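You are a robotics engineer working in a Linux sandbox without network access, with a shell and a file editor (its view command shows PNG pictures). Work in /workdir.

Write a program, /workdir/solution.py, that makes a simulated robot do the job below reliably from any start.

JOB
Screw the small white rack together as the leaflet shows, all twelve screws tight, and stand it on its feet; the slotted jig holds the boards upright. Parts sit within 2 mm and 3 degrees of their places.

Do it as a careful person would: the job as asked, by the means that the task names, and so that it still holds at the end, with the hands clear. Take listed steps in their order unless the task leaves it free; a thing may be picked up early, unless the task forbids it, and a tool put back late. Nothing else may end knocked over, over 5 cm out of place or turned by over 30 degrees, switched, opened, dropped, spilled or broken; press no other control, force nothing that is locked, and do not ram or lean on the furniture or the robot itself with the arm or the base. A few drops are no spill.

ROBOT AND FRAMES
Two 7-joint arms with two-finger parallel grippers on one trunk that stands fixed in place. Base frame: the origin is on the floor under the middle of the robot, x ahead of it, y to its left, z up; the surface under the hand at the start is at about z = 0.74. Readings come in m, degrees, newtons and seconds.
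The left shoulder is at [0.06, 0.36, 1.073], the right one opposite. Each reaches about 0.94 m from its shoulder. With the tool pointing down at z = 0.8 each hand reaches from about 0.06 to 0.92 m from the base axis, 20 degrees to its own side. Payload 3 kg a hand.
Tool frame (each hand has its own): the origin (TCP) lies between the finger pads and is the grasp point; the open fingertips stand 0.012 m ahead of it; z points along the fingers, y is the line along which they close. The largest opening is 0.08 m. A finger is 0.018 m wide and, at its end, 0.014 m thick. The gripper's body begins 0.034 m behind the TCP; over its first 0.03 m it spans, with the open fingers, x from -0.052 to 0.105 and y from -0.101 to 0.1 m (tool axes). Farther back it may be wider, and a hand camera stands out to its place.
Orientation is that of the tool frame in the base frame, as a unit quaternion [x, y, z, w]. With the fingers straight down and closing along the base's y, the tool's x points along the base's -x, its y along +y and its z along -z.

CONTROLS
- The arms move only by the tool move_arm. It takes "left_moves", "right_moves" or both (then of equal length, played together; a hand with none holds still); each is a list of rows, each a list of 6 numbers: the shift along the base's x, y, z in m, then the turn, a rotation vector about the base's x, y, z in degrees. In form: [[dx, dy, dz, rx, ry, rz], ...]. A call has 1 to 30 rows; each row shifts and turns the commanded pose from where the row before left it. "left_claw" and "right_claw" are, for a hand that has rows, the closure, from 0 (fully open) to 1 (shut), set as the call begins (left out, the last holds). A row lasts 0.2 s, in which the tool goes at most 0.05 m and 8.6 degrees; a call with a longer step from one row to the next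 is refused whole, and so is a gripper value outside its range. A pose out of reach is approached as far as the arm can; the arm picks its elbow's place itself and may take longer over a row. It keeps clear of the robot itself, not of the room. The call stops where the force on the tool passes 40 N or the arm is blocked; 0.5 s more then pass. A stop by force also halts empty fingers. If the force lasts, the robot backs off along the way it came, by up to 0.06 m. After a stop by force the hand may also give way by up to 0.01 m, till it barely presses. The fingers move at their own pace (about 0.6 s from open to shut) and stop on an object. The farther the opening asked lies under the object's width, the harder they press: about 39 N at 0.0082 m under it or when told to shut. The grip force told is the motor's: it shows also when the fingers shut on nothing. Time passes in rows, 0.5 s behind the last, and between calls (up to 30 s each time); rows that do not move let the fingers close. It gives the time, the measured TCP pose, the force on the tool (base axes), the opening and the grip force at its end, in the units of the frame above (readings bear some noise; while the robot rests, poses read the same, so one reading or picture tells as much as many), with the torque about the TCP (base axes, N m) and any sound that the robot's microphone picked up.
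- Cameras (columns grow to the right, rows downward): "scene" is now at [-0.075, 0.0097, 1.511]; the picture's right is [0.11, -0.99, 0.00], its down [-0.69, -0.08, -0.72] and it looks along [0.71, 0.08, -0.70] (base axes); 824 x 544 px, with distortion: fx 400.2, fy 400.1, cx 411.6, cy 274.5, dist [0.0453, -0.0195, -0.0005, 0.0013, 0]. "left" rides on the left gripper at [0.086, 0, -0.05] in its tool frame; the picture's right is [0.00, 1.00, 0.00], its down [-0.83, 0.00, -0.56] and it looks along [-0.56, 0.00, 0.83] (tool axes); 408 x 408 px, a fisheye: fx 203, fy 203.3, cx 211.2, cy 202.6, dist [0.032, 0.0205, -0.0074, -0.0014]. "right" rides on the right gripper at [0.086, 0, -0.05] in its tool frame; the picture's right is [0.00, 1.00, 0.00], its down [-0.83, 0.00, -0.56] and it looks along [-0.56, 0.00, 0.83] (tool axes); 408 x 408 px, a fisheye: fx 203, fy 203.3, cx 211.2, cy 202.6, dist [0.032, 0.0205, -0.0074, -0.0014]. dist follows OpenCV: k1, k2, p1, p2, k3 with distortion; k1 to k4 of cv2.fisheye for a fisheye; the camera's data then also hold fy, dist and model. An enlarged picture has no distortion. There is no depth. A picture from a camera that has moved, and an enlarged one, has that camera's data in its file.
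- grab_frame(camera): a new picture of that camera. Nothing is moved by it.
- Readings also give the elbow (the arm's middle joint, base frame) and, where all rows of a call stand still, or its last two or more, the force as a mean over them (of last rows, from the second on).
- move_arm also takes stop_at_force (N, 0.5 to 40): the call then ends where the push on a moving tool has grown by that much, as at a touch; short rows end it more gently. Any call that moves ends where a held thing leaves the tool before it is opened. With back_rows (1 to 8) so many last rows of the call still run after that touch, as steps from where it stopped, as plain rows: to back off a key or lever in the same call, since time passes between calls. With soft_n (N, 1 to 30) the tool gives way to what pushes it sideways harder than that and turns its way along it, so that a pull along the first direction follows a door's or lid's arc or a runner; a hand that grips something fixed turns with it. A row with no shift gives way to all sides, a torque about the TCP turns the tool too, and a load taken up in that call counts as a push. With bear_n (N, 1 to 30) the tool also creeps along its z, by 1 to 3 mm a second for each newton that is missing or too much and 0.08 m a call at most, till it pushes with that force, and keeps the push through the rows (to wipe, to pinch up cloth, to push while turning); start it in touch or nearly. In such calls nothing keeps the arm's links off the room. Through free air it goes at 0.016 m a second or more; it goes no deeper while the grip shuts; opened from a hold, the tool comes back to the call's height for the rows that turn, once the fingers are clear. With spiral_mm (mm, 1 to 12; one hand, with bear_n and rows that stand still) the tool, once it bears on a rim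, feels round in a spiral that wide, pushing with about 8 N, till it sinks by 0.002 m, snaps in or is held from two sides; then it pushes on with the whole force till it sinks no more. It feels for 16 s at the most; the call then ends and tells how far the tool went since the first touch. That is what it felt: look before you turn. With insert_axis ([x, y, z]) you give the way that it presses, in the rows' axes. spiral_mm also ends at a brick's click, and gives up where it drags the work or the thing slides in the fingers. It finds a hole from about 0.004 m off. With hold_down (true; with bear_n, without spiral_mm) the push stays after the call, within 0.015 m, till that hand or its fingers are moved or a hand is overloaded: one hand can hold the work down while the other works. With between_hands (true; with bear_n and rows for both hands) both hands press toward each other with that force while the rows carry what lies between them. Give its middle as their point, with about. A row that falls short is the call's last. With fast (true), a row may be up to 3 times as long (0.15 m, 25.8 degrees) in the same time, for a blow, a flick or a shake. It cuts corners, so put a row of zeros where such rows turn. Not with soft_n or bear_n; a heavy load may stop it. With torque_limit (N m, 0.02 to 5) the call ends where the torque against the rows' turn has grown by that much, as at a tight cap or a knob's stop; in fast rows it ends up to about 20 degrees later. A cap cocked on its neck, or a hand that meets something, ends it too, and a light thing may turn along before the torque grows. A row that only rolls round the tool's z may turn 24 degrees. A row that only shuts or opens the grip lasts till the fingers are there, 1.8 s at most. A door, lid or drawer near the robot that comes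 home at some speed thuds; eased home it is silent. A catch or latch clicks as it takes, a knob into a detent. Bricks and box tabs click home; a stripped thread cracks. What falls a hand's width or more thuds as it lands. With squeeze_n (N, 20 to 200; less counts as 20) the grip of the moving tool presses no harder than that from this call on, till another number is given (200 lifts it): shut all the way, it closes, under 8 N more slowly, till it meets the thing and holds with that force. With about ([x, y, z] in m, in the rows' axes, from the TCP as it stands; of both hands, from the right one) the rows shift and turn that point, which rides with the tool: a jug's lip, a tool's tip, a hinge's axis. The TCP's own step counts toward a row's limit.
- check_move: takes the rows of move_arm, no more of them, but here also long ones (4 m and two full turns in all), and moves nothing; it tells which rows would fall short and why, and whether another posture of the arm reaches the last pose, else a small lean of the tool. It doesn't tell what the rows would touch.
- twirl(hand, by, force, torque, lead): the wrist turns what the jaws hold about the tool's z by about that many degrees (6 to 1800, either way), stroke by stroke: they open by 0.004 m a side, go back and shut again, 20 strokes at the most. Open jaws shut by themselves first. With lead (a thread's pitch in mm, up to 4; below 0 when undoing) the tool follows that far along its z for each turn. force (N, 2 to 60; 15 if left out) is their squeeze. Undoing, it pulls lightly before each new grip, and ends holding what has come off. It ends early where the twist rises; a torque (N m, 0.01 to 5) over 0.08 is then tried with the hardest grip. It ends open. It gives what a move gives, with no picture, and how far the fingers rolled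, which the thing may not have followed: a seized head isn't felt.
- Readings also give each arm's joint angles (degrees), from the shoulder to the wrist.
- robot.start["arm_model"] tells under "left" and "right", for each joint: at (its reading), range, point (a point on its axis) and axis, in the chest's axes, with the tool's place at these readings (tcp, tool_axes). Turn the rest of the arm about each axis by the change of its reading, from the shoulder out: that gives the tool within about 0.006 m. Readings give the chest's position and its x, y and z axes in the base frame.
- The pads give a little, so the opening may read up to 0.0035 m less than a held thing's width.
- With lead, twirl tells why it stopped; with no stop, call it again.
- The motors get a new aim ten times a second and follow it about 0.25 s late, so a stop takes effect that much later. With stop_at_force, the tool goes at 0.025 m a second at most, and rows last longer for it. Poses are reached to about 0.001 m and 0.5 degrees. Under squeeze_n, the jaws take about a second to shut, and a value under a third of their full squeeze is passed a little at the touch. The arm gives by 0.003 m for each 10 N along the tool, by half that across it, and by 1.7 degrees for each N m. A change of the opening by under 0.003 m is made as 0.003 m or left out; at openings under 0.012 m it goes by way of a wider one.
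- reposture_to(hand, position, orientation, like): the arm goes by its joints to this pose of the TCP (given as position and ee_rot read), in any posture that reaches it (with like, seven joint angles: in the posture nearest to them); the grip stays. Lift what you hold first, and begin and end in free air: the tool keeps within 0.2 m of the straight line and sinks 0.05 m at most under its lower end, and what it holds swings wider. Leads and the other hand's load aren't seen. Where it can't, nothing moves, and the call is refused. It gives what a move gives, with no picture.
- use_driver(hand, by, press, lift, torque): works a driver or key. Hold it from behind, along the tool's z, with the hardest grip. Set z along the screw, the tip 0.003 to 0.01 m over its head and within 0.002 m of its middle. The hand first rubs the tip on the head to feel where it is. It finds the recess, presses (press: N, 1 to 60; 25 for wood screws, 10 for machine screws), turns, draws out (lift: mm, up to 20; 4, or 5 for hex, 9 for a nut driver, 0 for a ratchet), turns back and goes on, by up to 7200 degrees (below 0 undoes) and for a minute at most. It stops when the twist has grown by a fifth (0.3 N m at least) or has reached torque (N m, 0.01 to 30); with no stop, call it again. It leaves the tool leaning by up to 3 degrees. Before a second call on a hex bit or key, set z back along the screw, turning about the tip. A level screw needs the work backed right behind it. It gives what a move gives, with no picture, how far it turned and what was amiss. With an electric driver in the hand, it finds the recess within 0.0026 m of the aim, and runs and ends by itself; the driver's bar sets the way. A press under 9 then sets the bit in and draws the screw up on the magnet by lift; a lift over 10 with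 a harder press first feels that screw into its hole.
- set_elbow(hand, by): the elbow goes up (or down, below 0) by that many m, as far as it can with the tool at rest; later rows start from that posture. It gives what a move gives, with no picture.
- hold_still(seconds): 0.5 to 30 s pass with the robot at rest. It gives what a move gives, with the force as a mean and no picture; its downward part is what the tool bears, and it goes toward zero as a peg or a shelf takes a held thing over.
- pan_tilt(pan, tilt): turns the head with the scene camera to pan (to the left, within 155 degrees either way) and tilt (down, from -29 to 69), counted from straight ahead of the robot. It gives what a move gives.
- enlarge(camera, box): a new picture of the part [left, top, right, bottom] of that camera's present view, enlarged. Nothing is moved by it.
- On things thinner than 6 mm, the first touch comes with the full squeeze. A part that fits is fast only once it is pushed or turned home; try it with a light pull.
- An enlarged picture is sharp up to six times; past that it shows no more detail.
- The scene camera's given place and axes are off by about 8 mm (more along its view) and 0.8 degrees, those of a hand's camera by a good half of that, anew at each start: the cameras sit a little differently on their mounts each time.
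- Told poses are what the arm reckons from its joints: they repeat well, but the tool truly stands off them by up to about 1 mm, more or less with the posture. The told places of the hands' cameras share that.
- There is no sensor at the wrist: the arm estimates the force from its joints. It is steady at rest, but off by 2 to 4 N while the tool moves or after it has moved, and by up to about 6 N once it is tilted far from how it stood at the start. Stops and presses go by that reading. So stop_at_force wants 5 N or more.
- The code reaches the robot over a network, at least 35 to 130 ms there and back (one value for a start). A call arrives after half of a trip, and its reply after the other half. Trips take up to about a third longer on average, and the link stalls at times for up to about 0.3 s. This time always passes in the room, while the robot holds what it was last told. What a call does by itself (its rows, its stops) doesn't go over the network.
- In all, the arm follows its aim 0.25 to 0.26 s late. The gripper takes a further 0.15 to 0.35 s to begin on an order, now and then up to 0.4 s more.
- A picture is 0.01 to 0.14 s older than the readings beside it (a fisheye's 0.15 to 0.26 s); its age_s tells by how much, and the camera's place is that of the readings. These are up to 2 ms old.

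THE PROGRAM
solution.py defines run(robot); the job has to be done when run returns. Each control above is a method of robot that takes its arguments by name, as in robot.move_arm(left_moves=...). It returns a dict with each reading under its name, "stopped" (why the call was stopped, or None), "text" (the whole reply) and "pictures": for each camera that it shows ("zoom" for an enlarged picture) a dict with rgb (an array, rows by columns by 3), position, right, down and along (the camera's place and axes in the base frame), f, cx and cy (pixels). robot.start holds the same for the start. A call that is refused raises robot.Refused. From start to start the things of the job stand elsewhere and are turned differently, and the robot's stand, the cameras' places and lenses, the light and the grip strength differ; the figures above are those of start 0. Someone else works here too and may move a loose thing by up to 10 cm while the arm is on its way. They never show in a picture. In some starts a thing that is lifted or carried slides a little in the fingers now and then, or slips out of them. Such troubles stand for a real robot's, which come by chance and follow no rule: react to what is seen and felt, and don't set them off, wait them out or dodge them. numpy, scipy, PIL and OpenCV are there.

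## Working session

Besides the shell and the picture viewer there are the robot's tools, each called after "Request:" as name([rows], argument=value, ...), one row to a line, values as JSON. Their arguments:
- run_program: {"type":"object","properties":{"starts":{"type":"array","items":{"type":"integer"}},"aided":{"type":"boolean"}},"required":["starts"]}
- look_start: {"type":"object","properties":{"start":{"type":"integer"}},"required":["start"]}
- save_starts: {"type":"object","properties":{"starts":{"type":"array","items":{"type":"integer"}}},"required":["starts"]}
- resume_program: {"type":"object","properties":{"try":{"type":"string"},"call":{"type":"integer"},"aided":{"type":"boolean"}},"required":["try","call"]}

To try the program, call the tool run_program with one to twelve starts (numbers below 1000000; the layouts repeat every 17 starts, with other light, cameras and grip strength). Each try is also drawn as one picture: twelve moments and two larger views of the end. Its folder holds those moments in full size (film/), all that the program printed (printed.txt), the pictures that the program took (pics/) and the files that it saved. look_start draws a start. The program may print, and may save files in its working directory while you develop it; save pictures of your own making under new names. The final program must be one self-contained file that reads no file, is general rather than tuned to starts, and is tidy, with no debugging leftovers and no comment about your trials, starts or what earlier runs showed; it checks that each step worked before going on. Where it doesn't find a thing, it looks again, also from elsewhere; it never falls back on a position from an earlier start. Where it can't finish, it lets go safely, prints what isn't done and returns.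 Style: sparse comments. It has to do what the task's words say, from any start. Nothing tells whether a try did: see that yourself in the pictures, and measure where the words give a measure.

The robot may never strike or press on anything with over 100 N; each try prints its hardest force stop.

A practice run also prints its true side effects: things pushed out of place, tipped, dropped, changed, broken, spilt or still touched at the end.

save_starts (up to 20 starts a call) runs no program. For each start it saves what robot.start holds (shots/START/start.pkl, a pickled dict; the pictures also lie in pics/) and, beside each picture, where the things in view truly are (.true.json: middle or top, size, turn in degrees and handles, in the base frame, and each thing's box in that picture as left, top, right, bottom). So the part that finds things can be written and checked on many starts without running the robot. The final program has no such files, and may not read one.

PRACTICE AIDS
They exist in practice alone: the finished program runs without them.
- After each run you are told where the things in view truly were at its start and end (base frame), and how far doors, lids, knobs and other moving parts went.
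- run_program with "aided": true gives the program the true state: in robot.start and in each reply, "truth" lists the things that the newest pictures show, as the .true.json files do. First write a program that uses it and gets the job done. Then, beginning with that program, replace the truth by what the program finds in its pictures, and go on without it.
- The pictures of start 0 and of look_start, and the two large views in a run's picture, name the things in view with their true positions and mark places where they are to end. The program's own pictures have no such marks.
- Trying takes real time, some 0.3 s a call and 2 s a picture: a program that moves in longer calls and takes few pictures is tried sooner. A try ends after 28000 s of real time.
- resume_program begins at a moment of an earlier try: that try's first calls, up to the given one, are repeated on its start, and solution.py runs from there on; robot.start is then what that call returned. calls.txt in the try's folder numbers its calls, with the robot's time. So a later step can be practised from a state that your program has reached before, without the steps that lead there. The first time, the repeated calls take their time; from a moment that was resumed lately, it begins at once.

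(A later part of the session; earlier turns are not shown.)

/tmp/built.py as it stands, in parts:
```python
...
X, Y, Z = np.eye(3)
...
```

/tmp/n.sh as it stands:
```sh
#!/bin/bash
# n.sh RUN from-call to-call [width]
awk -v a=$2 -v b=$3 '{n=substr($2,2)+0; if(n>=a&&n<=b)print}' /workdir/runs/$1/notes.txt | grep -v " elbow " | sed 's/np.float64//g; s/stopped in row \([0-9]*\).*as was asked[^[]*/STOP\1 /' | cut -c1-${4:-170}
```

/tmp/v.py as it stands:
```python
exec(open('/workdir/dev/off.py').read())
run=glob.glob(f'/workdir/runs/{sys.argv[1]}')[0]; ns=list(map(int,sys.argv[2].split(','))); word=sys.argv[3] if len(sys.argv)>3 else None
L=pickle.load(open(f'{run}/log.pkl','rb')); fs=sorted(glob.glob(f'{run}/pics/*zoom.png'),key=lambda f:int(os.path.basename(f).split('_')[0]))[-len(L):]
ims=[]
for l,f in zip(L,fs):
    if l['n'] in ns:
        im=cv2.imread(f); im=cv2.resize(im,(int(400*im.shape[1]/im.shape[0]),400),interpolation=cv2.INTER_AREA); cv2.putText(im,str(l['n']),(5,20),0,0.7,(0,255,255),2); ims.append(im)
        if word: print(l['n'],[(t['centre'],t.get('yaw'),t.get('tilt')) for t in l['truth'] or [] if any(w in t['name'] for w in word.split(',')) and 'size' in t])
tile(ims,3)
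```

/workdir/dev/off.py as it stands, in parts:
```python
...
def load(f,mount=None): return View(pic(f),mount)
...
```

View /tmp/a.png

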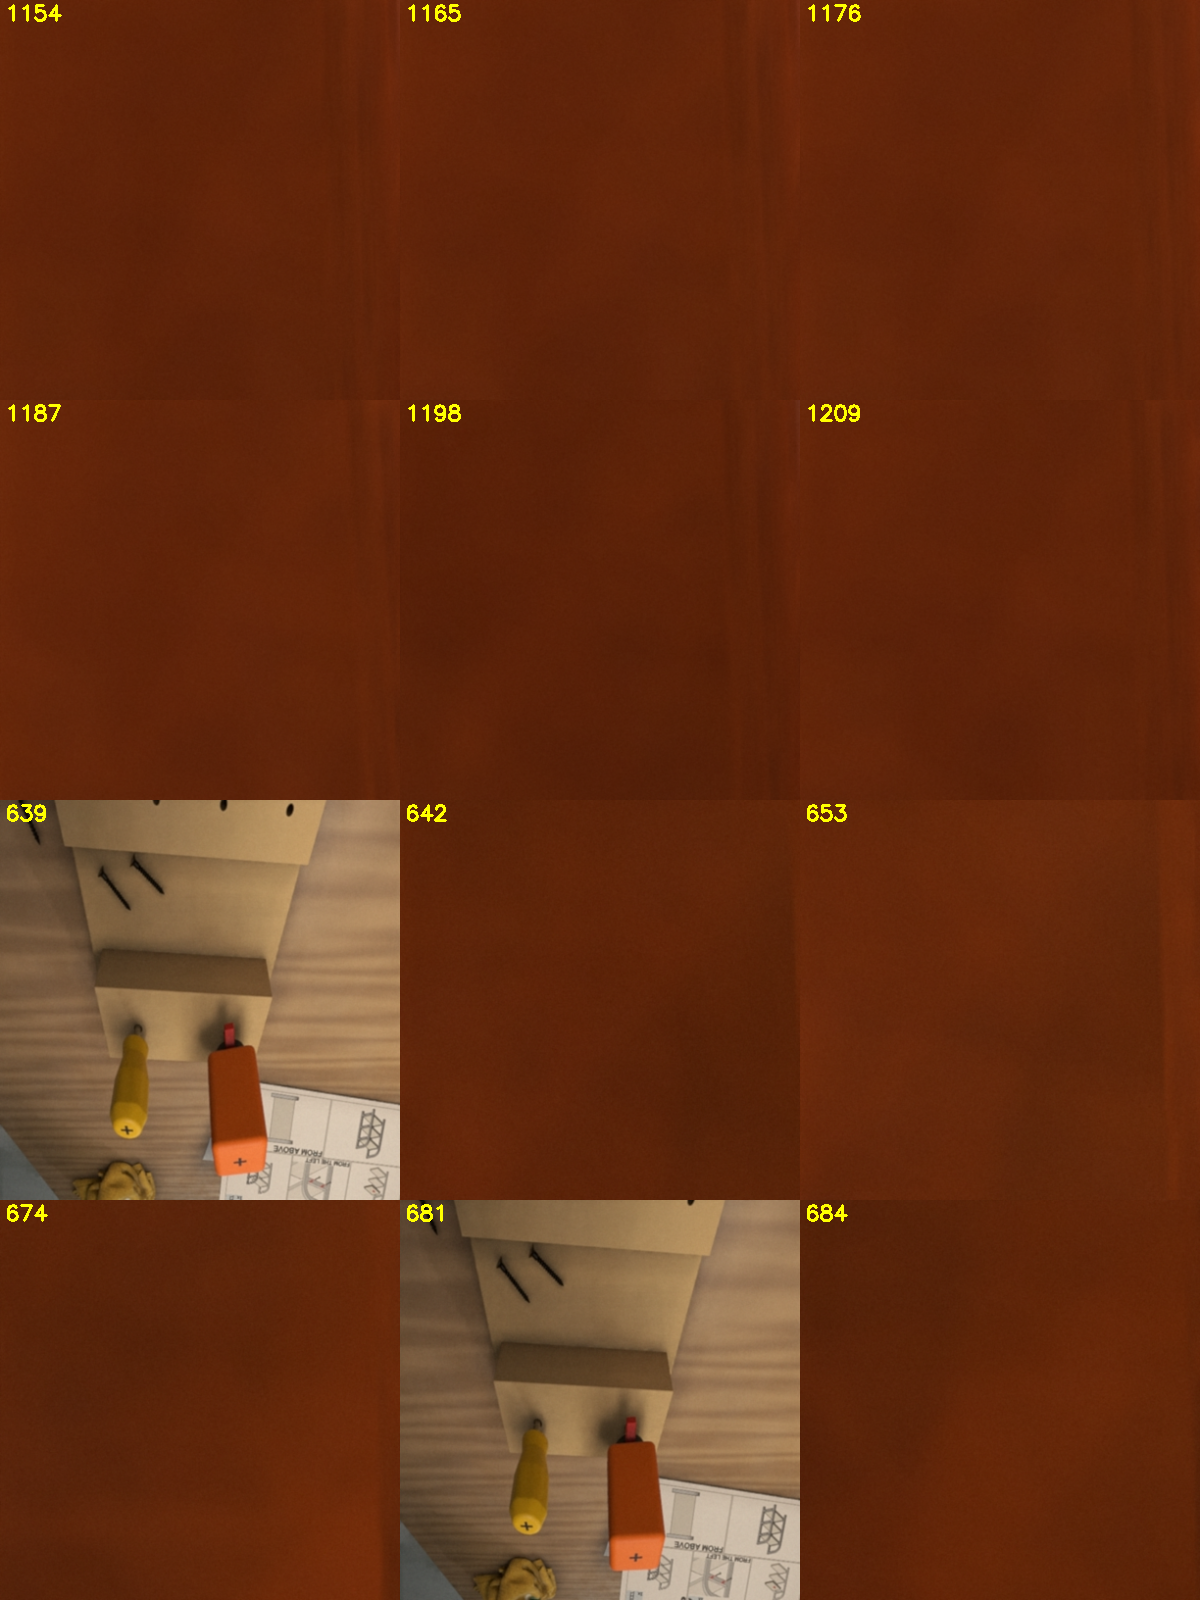

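```bash
cd /workdir; /tmp/n.sh 051_start76 175 240 140; /tmp/n.sh 051_start71 1000 1122 120 | grep -v "spot\|width\|laid\|down"; cat > /tmp/d2.py <<'E'
exec(open('/workdir/dev/off.py').read())
for run in sorted(glob.glob('runs/05[01]_*')+glob.glob('runs/049_*')):
    L=pickle.load(open(f'{run}/log.pkl','rb')); last=-90; out=[]; ln=0
    for l in L:
        T=[t for t in l['truth'] or [] if t['name']=='electric cross screwdriver' and 'size' in t]
        if T and T[0]['centre'][2]<0.905:
            if abs(T[0]['yaw']-last)>3: out.append((ln,l['n'],T[0]['yaw'])); last=T[0]['yaw']
            ln=l['n']
    print(run,out,ln)
E
python3 /tmp/d2.py
```

```text
 270.3 #181 spot 0.91 [1.5532 1.2742 0.    ] -21
 270.3 #181 laid
 275.5 #183 CK 4
 275.5 #183 STEP 4 fetch the jig cpu 50 wall 05:38:40
 282.0 #189 edges jig 280 0.82 [0.8063 0.0077 0.7803] [0.   0.   3.93]
 295.9 #196 edges jig 132 0.36 [ 0.6164 -0.0111  0.7803] [0.   0.   0.75]
 295.9 #196 edges jig 79 0.24 [0.6161 0.0883 0.7803] [ 0.    0.   -0.14]
 295.9 #196 edges jig 68 0.19 [ 0.6184 -0.1092  0.7803] [0.   0.   1.32]
 298.1 #200 edges jig 283 0.83 [ 0.6185 -0.0104  0.7803] [0.   0.   0.79]
 301.9 #201 CK 5
 301.9 #201 STEP 5 lay out the screws cpu 51 wall 05:39:07
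 301.9 #201 stroke 1.7 11 [0.132 0.124 0.006]
 301.9 #201 stroke 7.1 5 [ 0.036 -0.001  0.012]
 317.2 #204 edges holder 199 0.82 [ 0.7294 -0.3009  0.7385] [ 0.    0.   -0.05]
 317.2 #204 holes holder 0 0.0 [ 0.7294 -0.3009  0.7385] [ 0.    0.   -0.05]
 342.0 #217 raked None
 351.8 #223 raked None
 357.1 #227 edges holder 194 0.82 [ 0.7294 -0.3009  0.7385] [ 0.    0.   -0.04]
 357.1 #227 holes holder 0 0.0 [ 0.7294 -0.3009  0.7385] [ 0.    0.   -0.04]
 366.0 #233 down None [0.8224 0.2203 0.2705] [ 0.5 -2.4  1.1]
1464.7 #1002 pivoted [  0.1  23.1   2.6 145.4   7.  -13.4  -5.1]
1469.8 #1006 hole [-1.0829  2.4771 -0.4311] [-1.1287  0.3953 -1.8931]
1469.8 #1006 in hand 1.0 [-0.1416  0.895  -0.9025] [-0.3071 -3.8042 -0.0594]
1474.5 #1011 in 13.430386216362722 0.013
1479.9 #1015 stroke 8.7 7 [ 0.004 -0.064  0.012]
1498.4 #1017 edges holder 207 0.83 [ 0.7296 -0.3487  0.7389] [0.   0.   0.39]
1498.4 #1017 holes holder 4 1.0 [ 0.7301 -0.3485  0.7389] [0.   0.   0.34]
1520.5 #1029 raked None
1525.7 #1033 edges holder 202 0.8 [ 0.7297 -0.3487  0.7389] [0.   0.   0.31]
1525.7 #1033 holes holder 0 0.0 [ 0.7297 -0.3487  0.7389] [0.   0.   0.31]
1554.6 #1068 edges holder 537 0.58 [ 0.7298 -0.3489  0.7388] [0.   0.   0.39]
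1554.6 #1068 holes holder 12 0.94 [ 0.7301 -0.3489  0.7387] [0.   0.   0.38]
1554.6 #1068 screws 2 [((0.037), (-0.088), (0.012), 78, (0.96)), ((0.032), (-0.079), (0.012), 78, (0.88))]
1554.6 #1068 cost False 3.4 [ 0.037 -0.088  0.012]
1554.6 #1068 pinch [[-2.0, 0.0, 11.0], [-31.0, -3.0, 21.0]] 83
1597.3 #1083 cost True 0.0 [-0.079  0.012  0.032]
1597.3 #1083 pinch [[1.0, 0.0, 8.0], [-29.0, 0.0, 10.0]] -4
1614.2 #1094 pivoted [  1.2  23.1   1.7 145.2   8.  -13.3  -5.8]
1623.0 #1099 hole [-0.9138  2.722  -0.4893] [-1.3738  0.5861 -1.9302]
1623.0 #1099 in hand 1.0 [ 0.1331 -0.0911 -0.0412] [ 3.2512 -1.5119 -0.0418]
1627.7 #1104 in 13.747138443761742 0.013
1631.3 #1107 cost False 3.4 [ 0.032 -0.079  0.012]
1631.3 #1107 pinch [[1.0, -1.0, 10.0], [-26.0, 8.0, 20.0]] 60
1655.6 #1122 cost True 0.0 [-0.08   0.014  0.032]
1655.6 #1122 pinch [[1.0, 0.0, 8.0], [-29.0, 0.0, 10.0]] 10
runs/049_start51 [] 352
runs/049_start52 [] 709
runs/049_start53 [] 716
runs/049_start54 [] 1372
runs/049_start56 [] 1145
runs/049_start57 [] 476
runs/049_start58 [] 216
runs/049_start61 [] 1154
runs/049_start62 [] 403
runs/049_start64 [] 259
runs/049_start66 [] 682
runs/049_start67 [] 839
runs/050_start51 [(664, 825, -34.0)] 1509
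runs/050_start52 [] 1289
runs/050_start53 [] 2022
runs/050_start55 [] 1095
runs/050_start57 [] 1285
runs/050_start58 [] 1608
runs/050_start59 [] 917
runs/050_start60 [] 1159
runs/050_start63 [] 480
runs/050_start64 [] 465
runs/050_start65 [] 1291
runs/050_start66 [] 177
runs/051_start68 [] 1764
runs/051_start69 [] 1502
runs/051_start70 [] 1289
runs/051_start71 [] 1009
runs/051_start72 [] 1212
runs/051_start73 [] 1826
runs/051_start74 [] 1608
runs/051_start75 [] 1868
runs/051_start76 [(207, 238, -76.0), (663, 671, -80.0), (684, 892, -90.0)] 1262
runs/051_start77 [] 1247
runs/051_start78 [] 1281
runs/051_start79 [] 1967
```

```bash
cd /workdir; /tmp/n.sh 050_start51 655 830 140 | grep -v " run \| bit \|stud\|seat"; python3 /tmp/v.py 051_start76 204,207,227,229,231,238,239,240,241,242,243,244 "electric cross screwdriver"; sed -n 200,240p runs/051_start76/calls.txt | tr '\n' ';'
```

```text
 866.7 #661 edges holder 204 0.82 [ 0.7295 -0.1993  0.7391] [ 0.   0.  -0.2]
 866.7 #661 holes holder 2 1.0 [ 0.73   -0.1991  0.7391] [ 0.    0.   -0.19]
1066.3 #814 edges holder 202 0.81 [ 0.7296 -0.199   0.7391] [ 0.    0.   -0.18]
1066.3 #814 holes holder 2 1.0 [ 0.73   -0.1989  0.7391] [ 0.    0.   -0.18]
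1075.1 #820 down None [1.3435 0.6332 1.4088] [-1.4 -1.5  0.9]
1077.7 #822 CK 9
1077.7 #822 STEP 9 turn the rack over and put the jig back cpu 78 wall 03:15:35
1083.8 #827 holes first frame 6 1.0 [0.634  0.0969 0.9322] [ 0.    0.   93.27]
1089.8 #830 rack 0.5626911314984709 184 [0.0362 0.7098 0.    ] -0.050541404609248275
204 [([0.822, -0.255, 0.901], -90.0, 0)]
207 [([0.822, -0.255, 0.901], -90.0, 0)]
227 [([0.731, -0.3, 1.069], -88.0, 0)]
229 [([0.823, -0.255, 0.974], -90.0, 1)]
231 [([0.822, -0.255, 0.967], -90.0, 1)]
238 [([0.821, -0.255, 0.901], -76.0, 1)]
239 [([0.821, -0.255, 0.901], -76.0, 1)]
240 [([0.821, -0.255, 0.901], -76.0, 1)]
241 [([0.821, -0.255, 0.901], -76.0, 1)]
243 [([0.821, -0.255, 0.901], -76.0, 1)]
244 [([0.821, -0.255, 0.901], -76.0, 1)]
200 298.4 s enlarge;201 301.9 s move_arm;202 313.7 s set_elbow;203 317.2 s move_arm;204 317.3 s enlarge;205 318.8 s move_arm;206 321.8 s move_arm;207 321.9 s enlarge;208 323.1 s move_arm;209 324.9 s move_arm;210 328.6 s move_arm;211 330.4 s move_arm;212 331.8 s move_arm;213 331.9 s enlarge;214 333.1 s move_arm;215 334.3 s move_arm;216 341.0 s move_arm;217 342.0 s move_arm;218 343.2 s move_arm;219 345.7 s move_arm;220 347.1 s move_arm;221 347.2 s enlarge;222 348.4 s move_arm;223 351.8 s move_arm;224 353.0 s move_arm;225 355.4 s move_arm;226 357.1 s move_arm;227 357.3 s enlarge;228 359.4 s move_arm;229 359.5 s enlarge;230 360.7 s move_arm;231 360.8 s enlarge;232 362.0 s move_arm;233 366.0 s move_arm;234 367.2 s move_arm;235 368.8 s move_arm;236 371.8 s move_arm;237 373.9 s move_arm;238 374.0 s enlarge;239 374.1 s enlarge;240 374.2 s enlarge;
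```

View /tmp/a.png

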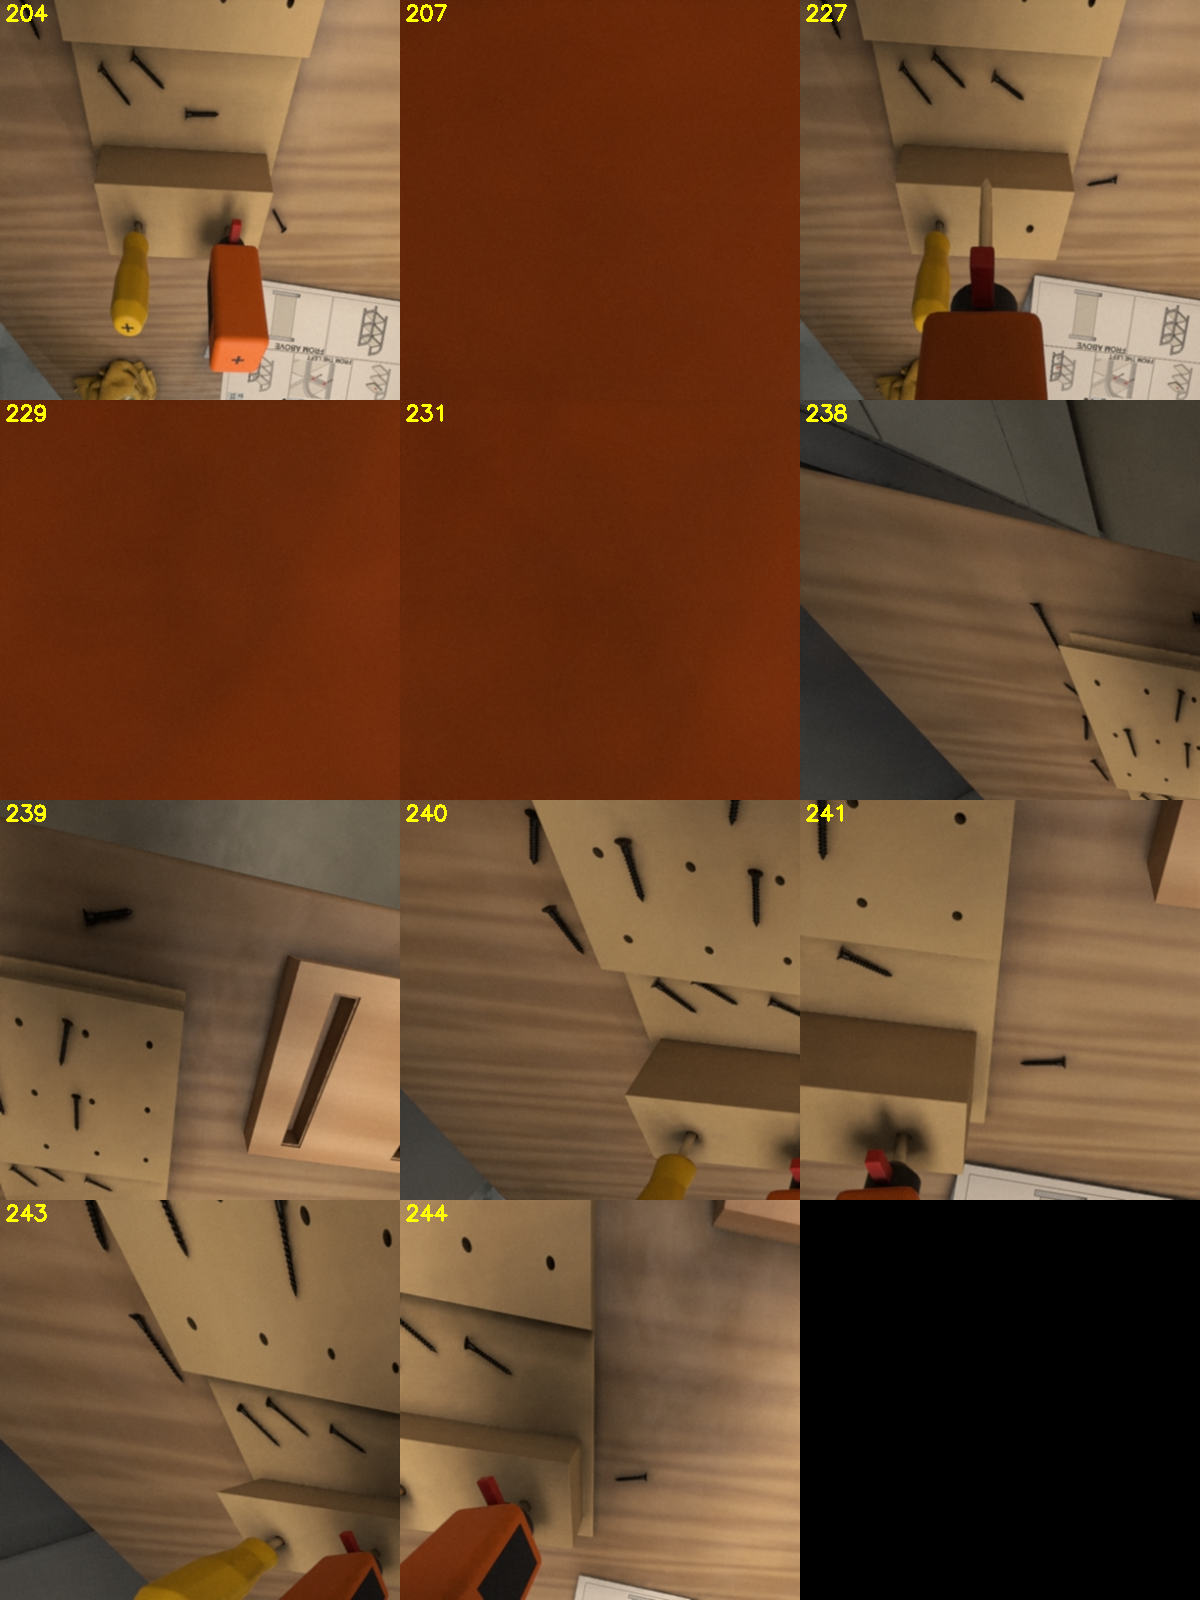

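```bash
cd /workdir; tail -3 runs/050_start51/printed.txt; grep "trying again" runs/050_start51/notes.txt | tail -8 | cut -c1-120; cat > /tmp/d3.py <<'E'
exec(open('/workdir/dev/off.py').read())
import re
for run in sorted(glob.glob('runs/05[01]_*')+glob.glob('runs/049_*')):
    L=pickle.load(open(f'{run}/log.pkl','rb')); N=open(run+'/notes.txt').read().split('\n')
    for i,line in enumerate(N):
        if ' down ' in line and 'holes holder' in ' '.join(N[i-2:i]) and line.count('[')==2:
            n=int(line.split()[1][1:]); Y=[]
            for l in L:
                T=[t for t in l['truth'] or [] if t['name']=='electric cross screwdriver' and 'size' in t]
                if T and n-5<l['n']: Y.append((l['n']-n,T[0]['centre'],T[0]['yaw'],T[0]['tilt']))
            b=[y for y in Y if y[0]<0][-1:]; a=[y for y in Y if y[0]>0][:1]
            print(run[5:],re.sub('stopped in row.*?\[','STOP [',line)[7:90],b,a)
E
python3 /tmp/d3.py
```

```text
  File "solution.py", line 1162, in persist
    raise Failure(trouble) from None
<run_path>.Failure: no screw is within reach
 659.4 #508 the screw has rolled; trying again
1209.1 #927 the screw clings to a finger; trying again
1274.1 #987 the screw does not go into its hole; trying again
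1381.5 #1046 the screw clings to a finger; trying again
1488.8 #1112 the screw is not in the fingers; trying again
1554.6 #1154 the screw is not in the fingers; trying again
1676.0 #1223 the screw is not in the fingers; trying again
1926.7 #1376 no screw is within reach; trying again
049_start52 #284 down STOP [0.6365 1.2015 0.0525] [ 0.9 -0.3 -2.1] [(-2, [0.813, -0.261, 0.967], -87.0, 1)] [(4, [0.813, -0.26, 0.901], -88.0, 1)]
049_start52 #698 down None [ 1.4407 -0.442  -0.4472] [ 0.8  0.3 -1.2] [(-1, [0.813, -0.26, 0.967], -87.0, 1)] [(6, [0.813, -0.262, 0.901], -87.0, 1)]
049_start53 #245 down None [-0.5335  0.0425  0.1627] [0.1 0.8 2.3] [(-1, [0.873, -0.156, 0.966], -89.0, 0)] [(4, [0.872, -0.153, 0.901], -89.0, 1)]
049_start53 #318 down None [-1.283  -0.447   0.5426] [ 1.   0.  -2.5] [(-1, [0.873, -0.155, 0.966], -90.0, 0)] [(6, [0.871, -0.155, 0.901], -90.0, 1)]
049_start53 #361 down STOP [ 0.7404 -0.2787  0.0088] [-0.3  1.5 -2.5] [(-1, [0.871, -0.156, 0.966], -90.0, 1)] [(6, [0.871, -0.157, 0.901], -90.0, 1)]
049_start53 #403 down STOP [ 0.0742 -1.0234 -0.0128] [ 0.1  0.  -1. ] [(-2, [0.872, -0.155, 0.967], -90.0, 1)] [(6, [0.871, -0.156, 0.901], -90.0, 1)]
049_start53 #459 down None [-0.4044  0.186   0.6914] [0.5 1.1 0.8] [(-2, [0.871, -0.155, 0.966], -90.0, 1)] [(6, [0.871, -0.155, 0.901], -90.0, 1)]
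049_start53 #500 down STOP [-0.556   1.0684  0.743 ] [ 0.8  0.7 -2.2] [(-2, [0.871, -0.156, 0.965], -90.0, 1)] [(6, [0.871, -0.155, 0.901], -90.0, 1)]
049_start53 #542 down None [ 0.1005 -0.5173  0.3978] [ 1.   1.2 -1.6] [(-1, [0.871, -0.155, 0.966], -90.0, 1)] [(6, [0.871, -0.156, 0.901], -90.0, 1)]
049_start53 #583 down None [-0.3432  0.3088 -0.0243] [-0.2  0.5 -2.7] [(-2, [0.873, -0.154, 0.966], -90.0, 1)] [(5, [0.871, -0.155, 0.901], -90.0, 1)]
049_start53 #672 down None [0.1139 1.3049 0.6039] [ 0.  -2.3  3.9] [(-2, [0.871, -0.154, 0.966], -90.0, 1)] [(4, [0.871, -0.153, 0.901], -90.0, 1)]
049_start54 #233 down STOP [-0.8274  0.2236  0.47  ] [-2.4  1.2  0.5] [(-2, [0.823, -0.305, 0.965], -90.0, 0)] [(4, [0.822, -0.304, 0.901], -90.0, 0)]
049_start54 #334 down STOP [0.4295 0.5612 0.004 ] [-1.5  2.4  0.3] [(-2, [0.823, -0.306, 0.967], -91.0, 0)] [(5, [0.822, -0.304, 0.901], -91.0, 1)]
049_start54 #404 down None [0.2387 0.353  0.4061] [-0.6 -1.8  2.9] [(-1, [0.823, -0.305, 0.966], -91.0, 0)] [(4, [0.823, -0.306, 0.901], -91.0, 1)]
049_start54 #947 down None [-1.1634 -0.9766  0.1847] [-1.7  3.8  4.4] [(-2, [0.823, -0.305, 0.967], -90.0, 0)] [(5, [0.823, -0.306, 0.901], -91.0, 1)]
049_start54 #1361 down STOP [-0.15    0.652  55.9581] [-3.4  3.3 -2.7] [(-2, [0.825, -0.304, 0.967], -90.0, 1)] [(6, [0.826, -0.304, 0.901], -91.0, 1)]
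049_start56 #328 down None [0.4744 0.8165 0.3824] [1.4 0.9 0.9] [(-2, [0.87, -0.202, 0.967], -89.0, 1)] [(5, [0.869, -0.202, 0.901], -89.0, 1)]
049_start56 #861 down STOP [-0.0259  0.0522 28.8153] [-0.1  1.2 -3.3] [(-2, [0.877, -0.199, 0.967], -89.0, 3)] [(5, [0.78, -0.246, 1.075], -85.0, 3)]
049_start56 #872 down STOP [-1.3808 -0.1119 21.2546] [ 0.8  0.7 -2.4] [(-2, [0.877, -0.2, 0.967], -89.0, 3)] [(7, [0.873, -0.2, 0.901], -89.0, 1)]
049_start57 #311 down None [ 0.1486 -0.3637  0.2131] [-2.5 -0.8  2.8] [(-2, [0.874, -0.208, 0.967], -89.0, 1)] [(4, [0.872, -0.208, 0.901], -89.0, 1)]
049_start61 #252 down None [0.7852 1.2611 0.3929] [-0.3  2.1  4.9] [(-2, [0.823, -0.256, 0.966], -90.0, 1)] [(5, [0.821, -0.254, 0.901], -90.0, 1)]
049_start61 #694 down None [ 0.861  -0.8475  0.9583] [-0.9  2.3  1.5] [(-2, [0.824, -0.254, 0.965], -90.0, 0)] [(5, [0.824, -0.256, 0.901], -90.0, 1)]
049_start61 #1146 down STOP [-0.9511 -0.3601  0.2886] [-0.7  3.2 -0.5] [(-2, [0.828, -0.256, 0.966], -90.0, 2)] [(6, [0.826, -0.256, 0.901], -90.0, 2)]
049_start62 #247 down None [ 0.022  -0.1472  0.2437] [2.7 0.8 0.4] [(-1, [0.872, -0.255, 0.966], -90.0, 1)] [(4, [0.872, -0.255, 0.901], -90.0, 1)]
049_start64 #238 down None [ 0.8066  1.2819 -0.0034] [-1.3 -1.2  4.5] [(-2, [0.869, -0.256, 0.967], -90.0, 1)] [(4, [0.869, -0.255, 0.901], -90.0, 1)]
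050_start51 #241 down None [-1.3321 -0.585   0.0609] [ 1.7 -2.3  3.1] [(-2, [0.822, -0.154, 0.966], -90.0, 0)] [(7, [0.821, -0.155, 0.901], -90.0, 1)]
050_start51 #820 down None [1.3435 0.6332 1.4088] [-1.4 -1.5  0.9] [(-2, [0.822, -0.156, 0.964], -90.0, 1)] [(5, [0.825, -0.152, 0.901], -34.0, 2)]
050_start52 #274 down None [ 0.3617 -1.1121  0.7281] [0.4 0.9 3.6] [(-1, [0.82, -0.258, 0.966], -89.0, 2)] [(5, [0.821, -0.26, 0.901], -88.0, 1)]
050_start52 #331 down STOP [-0.2002 -0.1849 55.8586] [ 1.3  0.6 -2.5] [(-2, [0.822, -0.259, 0.966], -89.0, 1)] [(7, [0.822, -0.26, 0.901], -89.0, 1)]
050_start52 #822 down STOP [ 0.5068 -0.3049  1.2308] [ 1.4  0.9 -2.3] [(-1, [0.821, -0.261, 0.965], -90.0, 1)] [(5, [0.82, -0.262, 0.901], -90.0, 1)]
050_start53 #298 down STOP [-0.6811 -0.1731  0.2157] [ 1.2  1.6 -2.1] [(-2, [0.872, -0.156, 0.966], -90.0, 1)] [(5, [0.873, -0.156, 0.901], -90.0, 0)]
050_start53 #884 down None [0.1985 0.43   0.6678] [-1.6  1.7  1.5] [(-2, [0.876, -0.16, 0.965], -89.0, 1)] [(6, [0.876, -0.16, 0.901], -89.0, 1)]
050_start53 #1112 down None [-0.6687  0.469   0.5309] [0.4 0.8 0.7] [(-2, [0.877, -0.16, 0.966], -89.0, 1)] [(6, [0.876, -0.159, 0.901], -89.0, 1)]
050_start53 #1199 down STOP [0.738  0.4087 0.3213] [-2.5 -1.6 -1.6] [(-2, [0.876, -0.16, 0.966], -88.0, 1)] [(6, [0.876, -0.16, 0.901], -89.0, 1)]
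050_start53 #1262 down None [-0.2667  1.794   0.5015] [-1.8 -0.1  2. ] [(-1, [0.876, -0.16, 0.966], -89.0, 1)] [(6, [0.876, -0.158, 0.901], -89.0, 1)]
050_start53 #1305 down None [-0.469   0.4188  0.3369] [-2.1  0.7  0.5] [(-1, [0.876, -0.161, 0.966], -89.0, 1)] [(6, [0.876, -0.16, 0.901], -89.0, 1)]
050_start53 #1363 down None [-0.826  -0.458   0.1956] [-1.9  1.   0.6] [(-2, [0.875, -0.159, 0.966], -89.0, 1)] [(5, [0.876, -0.16, 0.901], -89.0, 1)]
050_start53 #1405 down None [-0.9725  0.1169  0.3908] [-1.2  0.6  0.8] [(-2, [0.875, -0.161, 0.966], -89.0, 1)] [(5, [0.876, -0.16, 0.901], -89.0, 1)]
050_start53 #1484 down None [-0.8538  0.6648 -0.0624] [ 1.6 -2.   0.4] [(-2, [0.876, -0.16, 0.967], -89.0, 1)] [(5, [0.876, -0.159, 0.901], -89.0, 1)]
050_start53 #1525 down None [-0.1745  0.0805 -0.1921] [-1.1  0.8  1. ] [(-1, [0.877, -0.159, 0.966], -89.0, 1)] [(5, [0.876, -0.159, 0.901], -89.0, 1)]
050_start53 #1603 down None [-0.923  -0.7799  0.3232] [0.3 1.3 0.6] [(-2, [0.876, -0.157, 0.966], -89.0, 1)] [(5, [0.876, -0.16, 0.901], -89.0, 1)]
050_start53 #1645 down STOP [-0.3554  0.3084  0.1758] [-2.5  1.  -1.8] [(-2, [0.876, -0.161, 0.966], -89.0, 1)] [(5, [0.876, -0.159, 0.901], -89.0, 1)]
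050_start53 #1701 down None [0.8663 0.5651 0.505 ] [-3.   0.8  1.2] [(-2, [0.876, -0.159, 0.966], -89.0, 1)] [(5, [0.876, -0.159, 0.901], -89.0, 1)]
050_start53 #1760 down STOP [0.2775 0.1011 0.6565] [-3.2  0.6 -1.1] [(-2, [0.876, -0.16, 0.966], -89.0, 1)] [(5, [0.876, -0.16, 0.901], -89.0, 1)]
050_start53 #1803 down None [ 0.6866 -0.2331 -0.4261] [-4.1 -0.3  1.5] [(-2, [0.877, -0.159, 0.967], -89.0, 1)] [(5, [0.876, -0.159, 0.901], -89.0, 1)]
050_start53 #1848 down None [-1.0071  1.0311  0.6873] [-0.2 -2.   1.1] [(-1, [0.877, -0.159, 0.966], -89.0, 1)] [(5, [0.876, -0.158, 0.901], -89.0, 1)]
050_start53 #1893 down None [-0.4604  0.1169  0.4562] [-2.  1.  2.] [(-1, [0.877, -0.158, 0.965], -89.0, 1)] [(6, [0.876, -0.16, 0.901], -89.0, 1)]
050_start55 #860 down STOP [0.5329 0.2291 0.6981] [ 0.7 -0.8 -3.1] [(-1, [0.881, -0.254, 0.965], -90.0, 1)] [(6, [0.881, -0.253, 0.901], -90.0, 1)]
050_start55 #1206 down STOP [-0.2583 -0.4774 54.7727] [ 0.6 -2.1 -4.6] [] []
050_start57 #303 down None [ 0.7186 -0.1953  0.6602] [-3.2  0.1 -0.6] [(-2, [0.875, -0.207, 0.966], -89.0, 0)] [(5, [0.875, -0.207, 0.901], -89.0, 0)]
050_start57 #818 down STOP [ 0.6408 -0.8331  1.0592] [-3.  -0.1 -3.3] [(-2, [0.874, -0.206, 0.965], -89.0, 0)] [(5, [0.875, -0.203, 0.901], -89.0, 1)]
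050_start57 #1275 down None [0.505  0.4141 1.072 ] [-2.8  0.3  0.4] [(-2, [0.878, -0.203, 0.966], -90.0, 1)] [(5, [0.877, -0.204, 0.901], -90.0, 1)]
050_start58 #238 down None [-0.5141  0.9155  0.3167] [1.1 1.8 2.4] [(-2, [0.922, -0.255, 0.967], -90.0, 1)] [(5, [0.921, -0.255, 0.901], -90.0, 1)]
050_start58 #844 down None [ 1.0361 -0.0148  1.725 ] [-0.4  3.3  5.8] [(-2, [0.921, -0.256, 0.965], -89.0, 1)] [(6, [0.92, -0.256, 0.901], -90.0, 1)]
050_start58 #1597 down None [-0.0576  0.998   1.3853] [0.4 1.7 5.4] [(-2, [0.921, -0.254, 0.964], -91.0, 1)] [(5, [0.921, -0.254, 0.901], -91.0, 1)]
050_start59 #219 down None [0.2679 0.1491 0.7578] [1.8 0.7 0.5] [(-2, [0.823, -0.256, 0.966], -90.0, 1)] [(6, [0.821, -0.255, 0.901], -90.0, 1)]
050_start59 #321 down None [-0.0385 -0.121   0.8928] [1.8 0.2 1.2] [(-2, [0.821, -0.255, 0.967], -90.0, 1)] [(6, [0.821, -0.255, 0.901], -90.0, 1)]
050_start59 #382 down None [0.1719 0.6748 0.1502] [ 2.  -0.2  2.3] [(-1, [0.822, -0.256, 0.966], -90.0, 1)] [(6, [0.82, -0.257, 0.901], -90.0, 2)]
050_start60 #227 down None [ 0.8931 -0.8538  0.1187] [ 0.  -0.3  1.5] [(-2, [0.872, -0.206, 0.967], -90.0, 1)] [(6, [0.871, -0.207, 0.901], -90.0, 1)]
050_start60 #821 down None [0.9644 0.4726 0.5113] [-1.7 -1.2  3.5] [(-2, [0.871, -0.206, 0.966], -90.0, 1)] [(7, [0.871, -0.205, 0.901], -90.0, 1)]
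050_start60 #1266 down STOP [ 0.0932  0.2454 62.6292] [ 0.  -1.4 -1. ] [(-2, [0.875, -0.204, 0.965], -90.0, 4)] [(4, [0.779, -0.25, 1.07], -86.0, 0)]
050_start60 #1276 down STOP [-0.141   0.3468 62.7503] [ 0.4 -0.7 -1.6] [(-2, [0.875, -0.204, 0.966], -90.0, 3)] [(4, [0.78, -0.25, 1.07], -86.0, 0)]
050_start60 #1286 down STOP [-0.0344 -0.7386 62.8327] [-0.5  0.6 -0.6] [(-2, [0.875, -0.204, 0.965], -90.0, 3)] [(4, [0.779, -0.25, 1.07], -86.0, 0)]
050_start60 #1296 down STOP [-1.2996 -0.369  62.5673] [-0.8  0.8  0.3] [(-2, [0.872, -0.204, 0.966], -90.0, 4)] []
050_start63 #221 down None [-0.2528  0.2705  0.1026] [-0.3 -1.9 -1.7] [(-2, [0.822, -0.255, 0.966], -90.0, 0)] [(5, [0.822, -0.255, 0.901], -90.0, 1)]
050_start64 #229 down STOP [-0.3757 -0.1233  0.2653] [ 1.9 -0.2  0.6] [(-1, [0.872, -0.256, 0.966], -90.0, 0)] [(5, [0.871, -0.256, 0.901], -90.0, 1)]
050_start65 #229 down None [-0.2848  1.0887 -0.1667] [ 1.2  1.9 -0.7] [(-1, [0.823, -0.206, 0.967], -90.0, 0)] [(7, [0.821, -0.204, 0.901], -90.0, 1)]
050_start65 #785 down None [-0.213   0.4275  1.7704] [4.9 0.6 1.8] [(-1, [0.822, -0.205, 0.965], -90.0, 1)] [(6, [0.821, -0.205, 0.901], -90.0, 1)]
050_start65 #1280 down None [0.5683 0.2053 1.3901] [3.2 1.8 1.9] [(-1, [0.819, -0.204, 0.965], -91.0, 1)] [(6, [0.82, -0.204, 0.901], -91.0, 1)]
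051_start68 #240 down None [0.969  0.49   0.1053] [0.  0.8 4.2] [(-2, [0.823, -0.156, 0.965], -90.0, 0)] [(6, [0.823, -0.153, 0.901], -90.0, 1)]
051_start68 #838 down STOP [ 0.6428 -0.2607  1.4847] [-1.6  0.3 -0.2] [(-2, [0.824, -0.155, 0.964], -90.0, 0)] [(5, [0.825, -0.153, 0.901], -90.0, 1)]
051_start68 #1132 down None [-0.4811 -0.249   0.6388] [-1.  -0.7  2.3] [] [(75, [0.824, -0.153, 0.901], -91.0, 1)]
051_start68 #1419 down None [-0.235   0.3098  0.0842] [-1.4  0.7  2.2] [(-2, [0.826, -0.154, 0.966], -91.0, 1)] [(6, [0.825, -0.154, 0.901], -90.0, 1)]
051_start68 #1753 down STOP [1.5798 0.5098 0.6886] [ 1.7  0.8 -0.3] [(-2, [0.825, -0.153, 0.966], -90.0, 1)] [(6, [0.825, -0.153, 0.901], -91.0, 1)]
051_start69 #414 down None [0.1621 0.8358 0.7189] [-1.1 -0.3 -0.2] [(-2, [0.822, -0.261, 0.967], -88.0, 1)] [(5, [0.821, -0.26, 0.901], -88.0, 1)]
051_start69 #917 down None [ 0.3618 -0.0383  0.9289] [-2.6  1.2 -1. ] [(-2, [0.822, -0.261, 0.966], -89.0, 1)] [(5, [0.821, -0.261, 0.901], -89.0, 1)]
051_start69 #1242 down STOP [ 0.0893 -0.9187  0.1664] [ 0.   1.6 -4.8] [(-2, [0.822, -0.261, 0.966], -88.0, 1)] [(7, [0.821, -0.261, 0.901], -88.0, 1)]
051_start69 #1492 down None [-0.0076 -0.3397  1.0396] [ 1.2  1.2 -0.9] [(-2, [0.821, -0.262, 0.966], -88.0, 2)] [(5, [0.822, -0.261, 0.901], -88.0, 1)]
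051_start70 #263 down None [ 1.1498 -0.6252  0.0361] [ 0.7  0.6 -0.4] [(-2, [0.872, -0.155, 0.966], -90.0, 0)] [(5, [0.872, -0.155, 0.901], -90.0, 1)]
051_start70 #791 down STOP [ 0.1657 -0.1859  0.9235] [ 0.   1.1 -1. ] [(-1, [0.872, -0.155, 0.966], -90.0, 0)] [(6, [0.872, -0.153, 0.901], -90.0, 1)]
051_start70 #1277 down None [0.2803 0.6676 0.9297] [ 0.1 -0.1 -0.7] [(-1, [0.872, -0.154, 0.965], -90.0, 0)] [(7, [0.873, -0.153, 0.901], -91.0, 0)]
051_start71 #239 down None [0.0718 0.0014 0.2698] [-1.9 -1.1  1.8] [(-1, [0.822, -0.304, 0.966], -90.0, 1)] [(6, [0.821, -0.304, 0.901], -90.0, 1)]
051_start71 #311 down None [0.2281 0.8477 0.6166] [-0.7 -2.4  0.6] [(-1, [0.821, -0.305, 0.966], -90.0, 1)] [(6, [0.821, -0.305, 0.901], -89.0, 1)]
051_start71 #821 down None [0.6343 0.2155 0.5815] [-1.   0.   4.1] [(-1, [0.821, -0.304, 0.965], -90.0, 1)] [(5, [0.822, -0.303, 0.901], -90.0, 1)]
051_start71 #1039 down None [ 0.1137 -0.0766  0.141 ] [ 0.  -0.6  1.1] [] []
051_start72 #757 down STOP [-0.4016 -0.9608  1.5806] [ 2.6 -1.6 -1.8] [(-2, [0.872, -0.255, 0.965], -91.0, 1)] [(5, [0.871, -0.254, 0.901], -90.0, 1)]
051_start72 #1202 down STOP [ 0.0883 -0.1385  1.4421] [ 1.6 -2.9 -1.9] [(-2, [0.871, -0.254, 0.964], -90.0, 1)] [(5, [0.871, -0.254, 0.901], -90.0, 1)]
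051_start73 #372 down None [1.1051 0.2835 0.3018] [-4.7 -2.4  0.5] [(-2, [0.873, -0.2, 0.967], -89.0, 1)] [(5, [0.873, -0.201, 0.901], -89.0, 1)]
051_start73 #459 down None [ 0.3723 -0.4133 -0.2763] [-3.4  2.2  2.7] [(-2, [0.874, -0.202, 0.966], -89.0, 1)] [(7, [0.874, -0.202, 0.901], -89.0, 1)]
051_start73 #513 down None [-0.763   1.2087  0.0751] [-2.7 -1.   0.2] [(-1, [0.874, -0.202, 0.966], -89.0, 1)] [(7, [0.873, -0.201, 0.901], -89.0, 1)]
051_start73 #567 down STOP [-0.0473  0.9437 -0.0083] [-4.2  0.2 -1.9] [(-2, [0.875, -0.202, 0.966], -89.0, 1)] [(7, [0.874, -0.2, 0.901], -89.0, 1)]
051_start73 #1229 down None [-1.0976  0.9452  0.2363] [ 0.1 -1.6  2.4] [(-2, [0.874, -0.2, 0.966], -90.0, 1)] [(5, [0.874, -0.199, 0.901], -90.0, 1)]
051_start73 #1644 down None [-0.5823  1.0438 -0.0587] [-3.3 -0.7  1.3] [(-2, [0.887, -0.2, 0.966], -91.0, 1)] [(6, [0.885, -0.2, 0.901], -91.0, 1)]
051_start73 #1698 down STOP [-0.1009 -0.4517 -0.226 ] [-3.  -0.7 -0.1] [(-2, [0.886, -0.2, 0.967], -90.0, 1)] [(6, [0.885, -0.2, 0.901], -90.0, 1)]
051_start73 #1750 down STOP [-0.8024  0.4528  0.0485] [-1.7 -0.1 -1.1] [(-1, [0.886, -0.2, 0.966], -90.0, 1)] [(6, [0.885, -0.199, 0.901], -90.0, 1)]
051_start74 #423 down None [ 1.0894 -0.1991  0.2122] [0.2 1.1 3. ] [(-2, [0.873, -0.205, 0.967], -89.0, 0)] [(5, [0.871, -0.205, 0.901], -89.0, 1)]
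051_start74 #1039 down None [ 0.6001 -0.2254  0.5516] [1.5 1.4 0.7] [(-2, [0.872, -0.204, 0.966], -89.0, 1)] [(5, [0.871, -0.205, 0.901], -89.0, 1)]
051_start74 #1598 down STOP [0.3021 0.0232 0.7984] [ 2.7  0.5 -1.5] [(-2, [0.871, -0.204, 0.966], -90.0, 1)] [(5, [0.871, -0.203, 0.901], -90.0, 1)]
051_start75 #265 down None [-0.0634  0.2372  0.1609] [ 0.6 -0.9 -0.4] [(-2, [0.922, -0.254, 0.965], -90.0, 1)] [(6, [0.922, -0.254, 0.901], -90.0, 1)]
051_start75 #865 down None [ 0.6041 -0.073   0.2272] [ 0.2 -0.7  1.8] [(-2, [0.922, -0.254, 0.966], -90.0, 0)] [(6, [0.923, -0.254, 0.901], -90.0, 0)]
051_start76 #233 down None [0.8224 0.2203 0.2705] [ 0.5 -2.4  1.1] [(-2, [0.822, -0.255, 0.967], -90.0, 1)] [(5, [0.821, -0.255, 0.901], -76.0, 1)]
051_start76 #886 down STOP [0.7041 0.6627 2.3112] [ 1.1 -0.3 -1.6] [(-1, [0.821, -0.255, 0.964], -90.0, 1)] [(6, [0.821, -0.254, 0.901], -90.0, 1)]
051_start77 #238 down None [-0.1735 -0.8139  0.3318] [ 0.8 -2.1  0.5] [(-2, [0.872, -0.202, 0.966], -89.0, 1)] [(5, [0.871, -0.204, 0.901], -89.0, 1)]
051_start77 #787 down None [-0.3371  0.6517  0.296 ] [ 2.7 -3.3  2.4] [(-2, [0.87, -0.204, 0.966], -90.0, 1)] [(5, [0.871, -0.203, 0.901], -90.0, 1)]
051_start77 #1237 down None [ 0.9225 -1.0833  1.1548] [ 4.1 -2.3  2.1] [(-2, [0.871, -0.203, 0.966], -90.0, 1)] [(5, [0.873, -0.203, 0.901], -90.0, 1)]
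051_start78 #284 down None [-0.7066  0.181   0.4034] [1.9 0.8 0.8] [(-2, [0.821, -0.256, 0.967], -90.0, 1)] [(5, [0.821, -0.256, 0.901], -90.0, 1)]
051_start78 #845 down None [-0.2291  0.4004  0.9533] [ 1.7 -1.4  3.4] [(-2, [0.821, -0.256, 0.966], -90.0, 1)] [(5, [0.821, -0.255, 0.901], -90.0, 1)]
051_start78 #1274 down None [-0.1796  0.015   0.836 ] [ 3.9 -2.9  0. ] [(-1, [0.821, -0.255, 0.965], -90.0, 0)] [(5, [0.821, -0.256, 0.901], -90.0, 1)]
051_start79 #361 down None [-0.8996 -0.3862  0.326 ] [ 1.3 -1.8  2.1] [(-2, [0.872, -0.254, 0.967], -90.0, 1)] [(5, [0.871, -0.254, 0.901], -90.0, 1)]
051_start79 #429 down None [ 0.6002  1.0071 -0.3402] [-1.9 -3.3  1.3] [(-2, [0.871, -0.255, 0.967], -90.0, 1)] [(5, [0.871, -0.253, 0.901], -90.0, 1)]
051_start79 #1102 down None [ 0.4907 -0.3662  0.7559] [ 1.  -2.2  3.5] [(-2, [0.87, -0.253, 0.966], -89.0, 1)] [(5, [0.871, -0.254, 0.901], -90.0, 1)]
051_start79 #1496 down None [-0.1528 -1.1519  0.2975] [ 1.3 -0.9  2.4] [(-2, [0.869, -0.255, 0.966], -91.0, 1)] [(6, [0.867, -0.256, 0.901], -91.0, 1)]
051_start79 #1662 down STOP [ 0.9108  0.1886 55.8309] [ 0.1 -1.3 -1.5] [(-2, [0.867, -0.256, 0.966], -91.0, 1)] [(7, [0.868, -0.256, 0.901], -92.0, 1)]
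051_start79 #1956 down None [-0.0102 -0.2053  0.4163] [ 0.3 -0.4  1.6] [(-2, [0.868, -0.257, 0.965], -92.0, 1)] [(6, [0.869, -0.254, 0.901], -92.0, 2)]/tmp/d3.py:12: SyntaxWarning: invalid escape sequence '\['
  print(run[5:],re.sub('stopped in row.*?\[','STOP [',line)[7:90],b,a)
```

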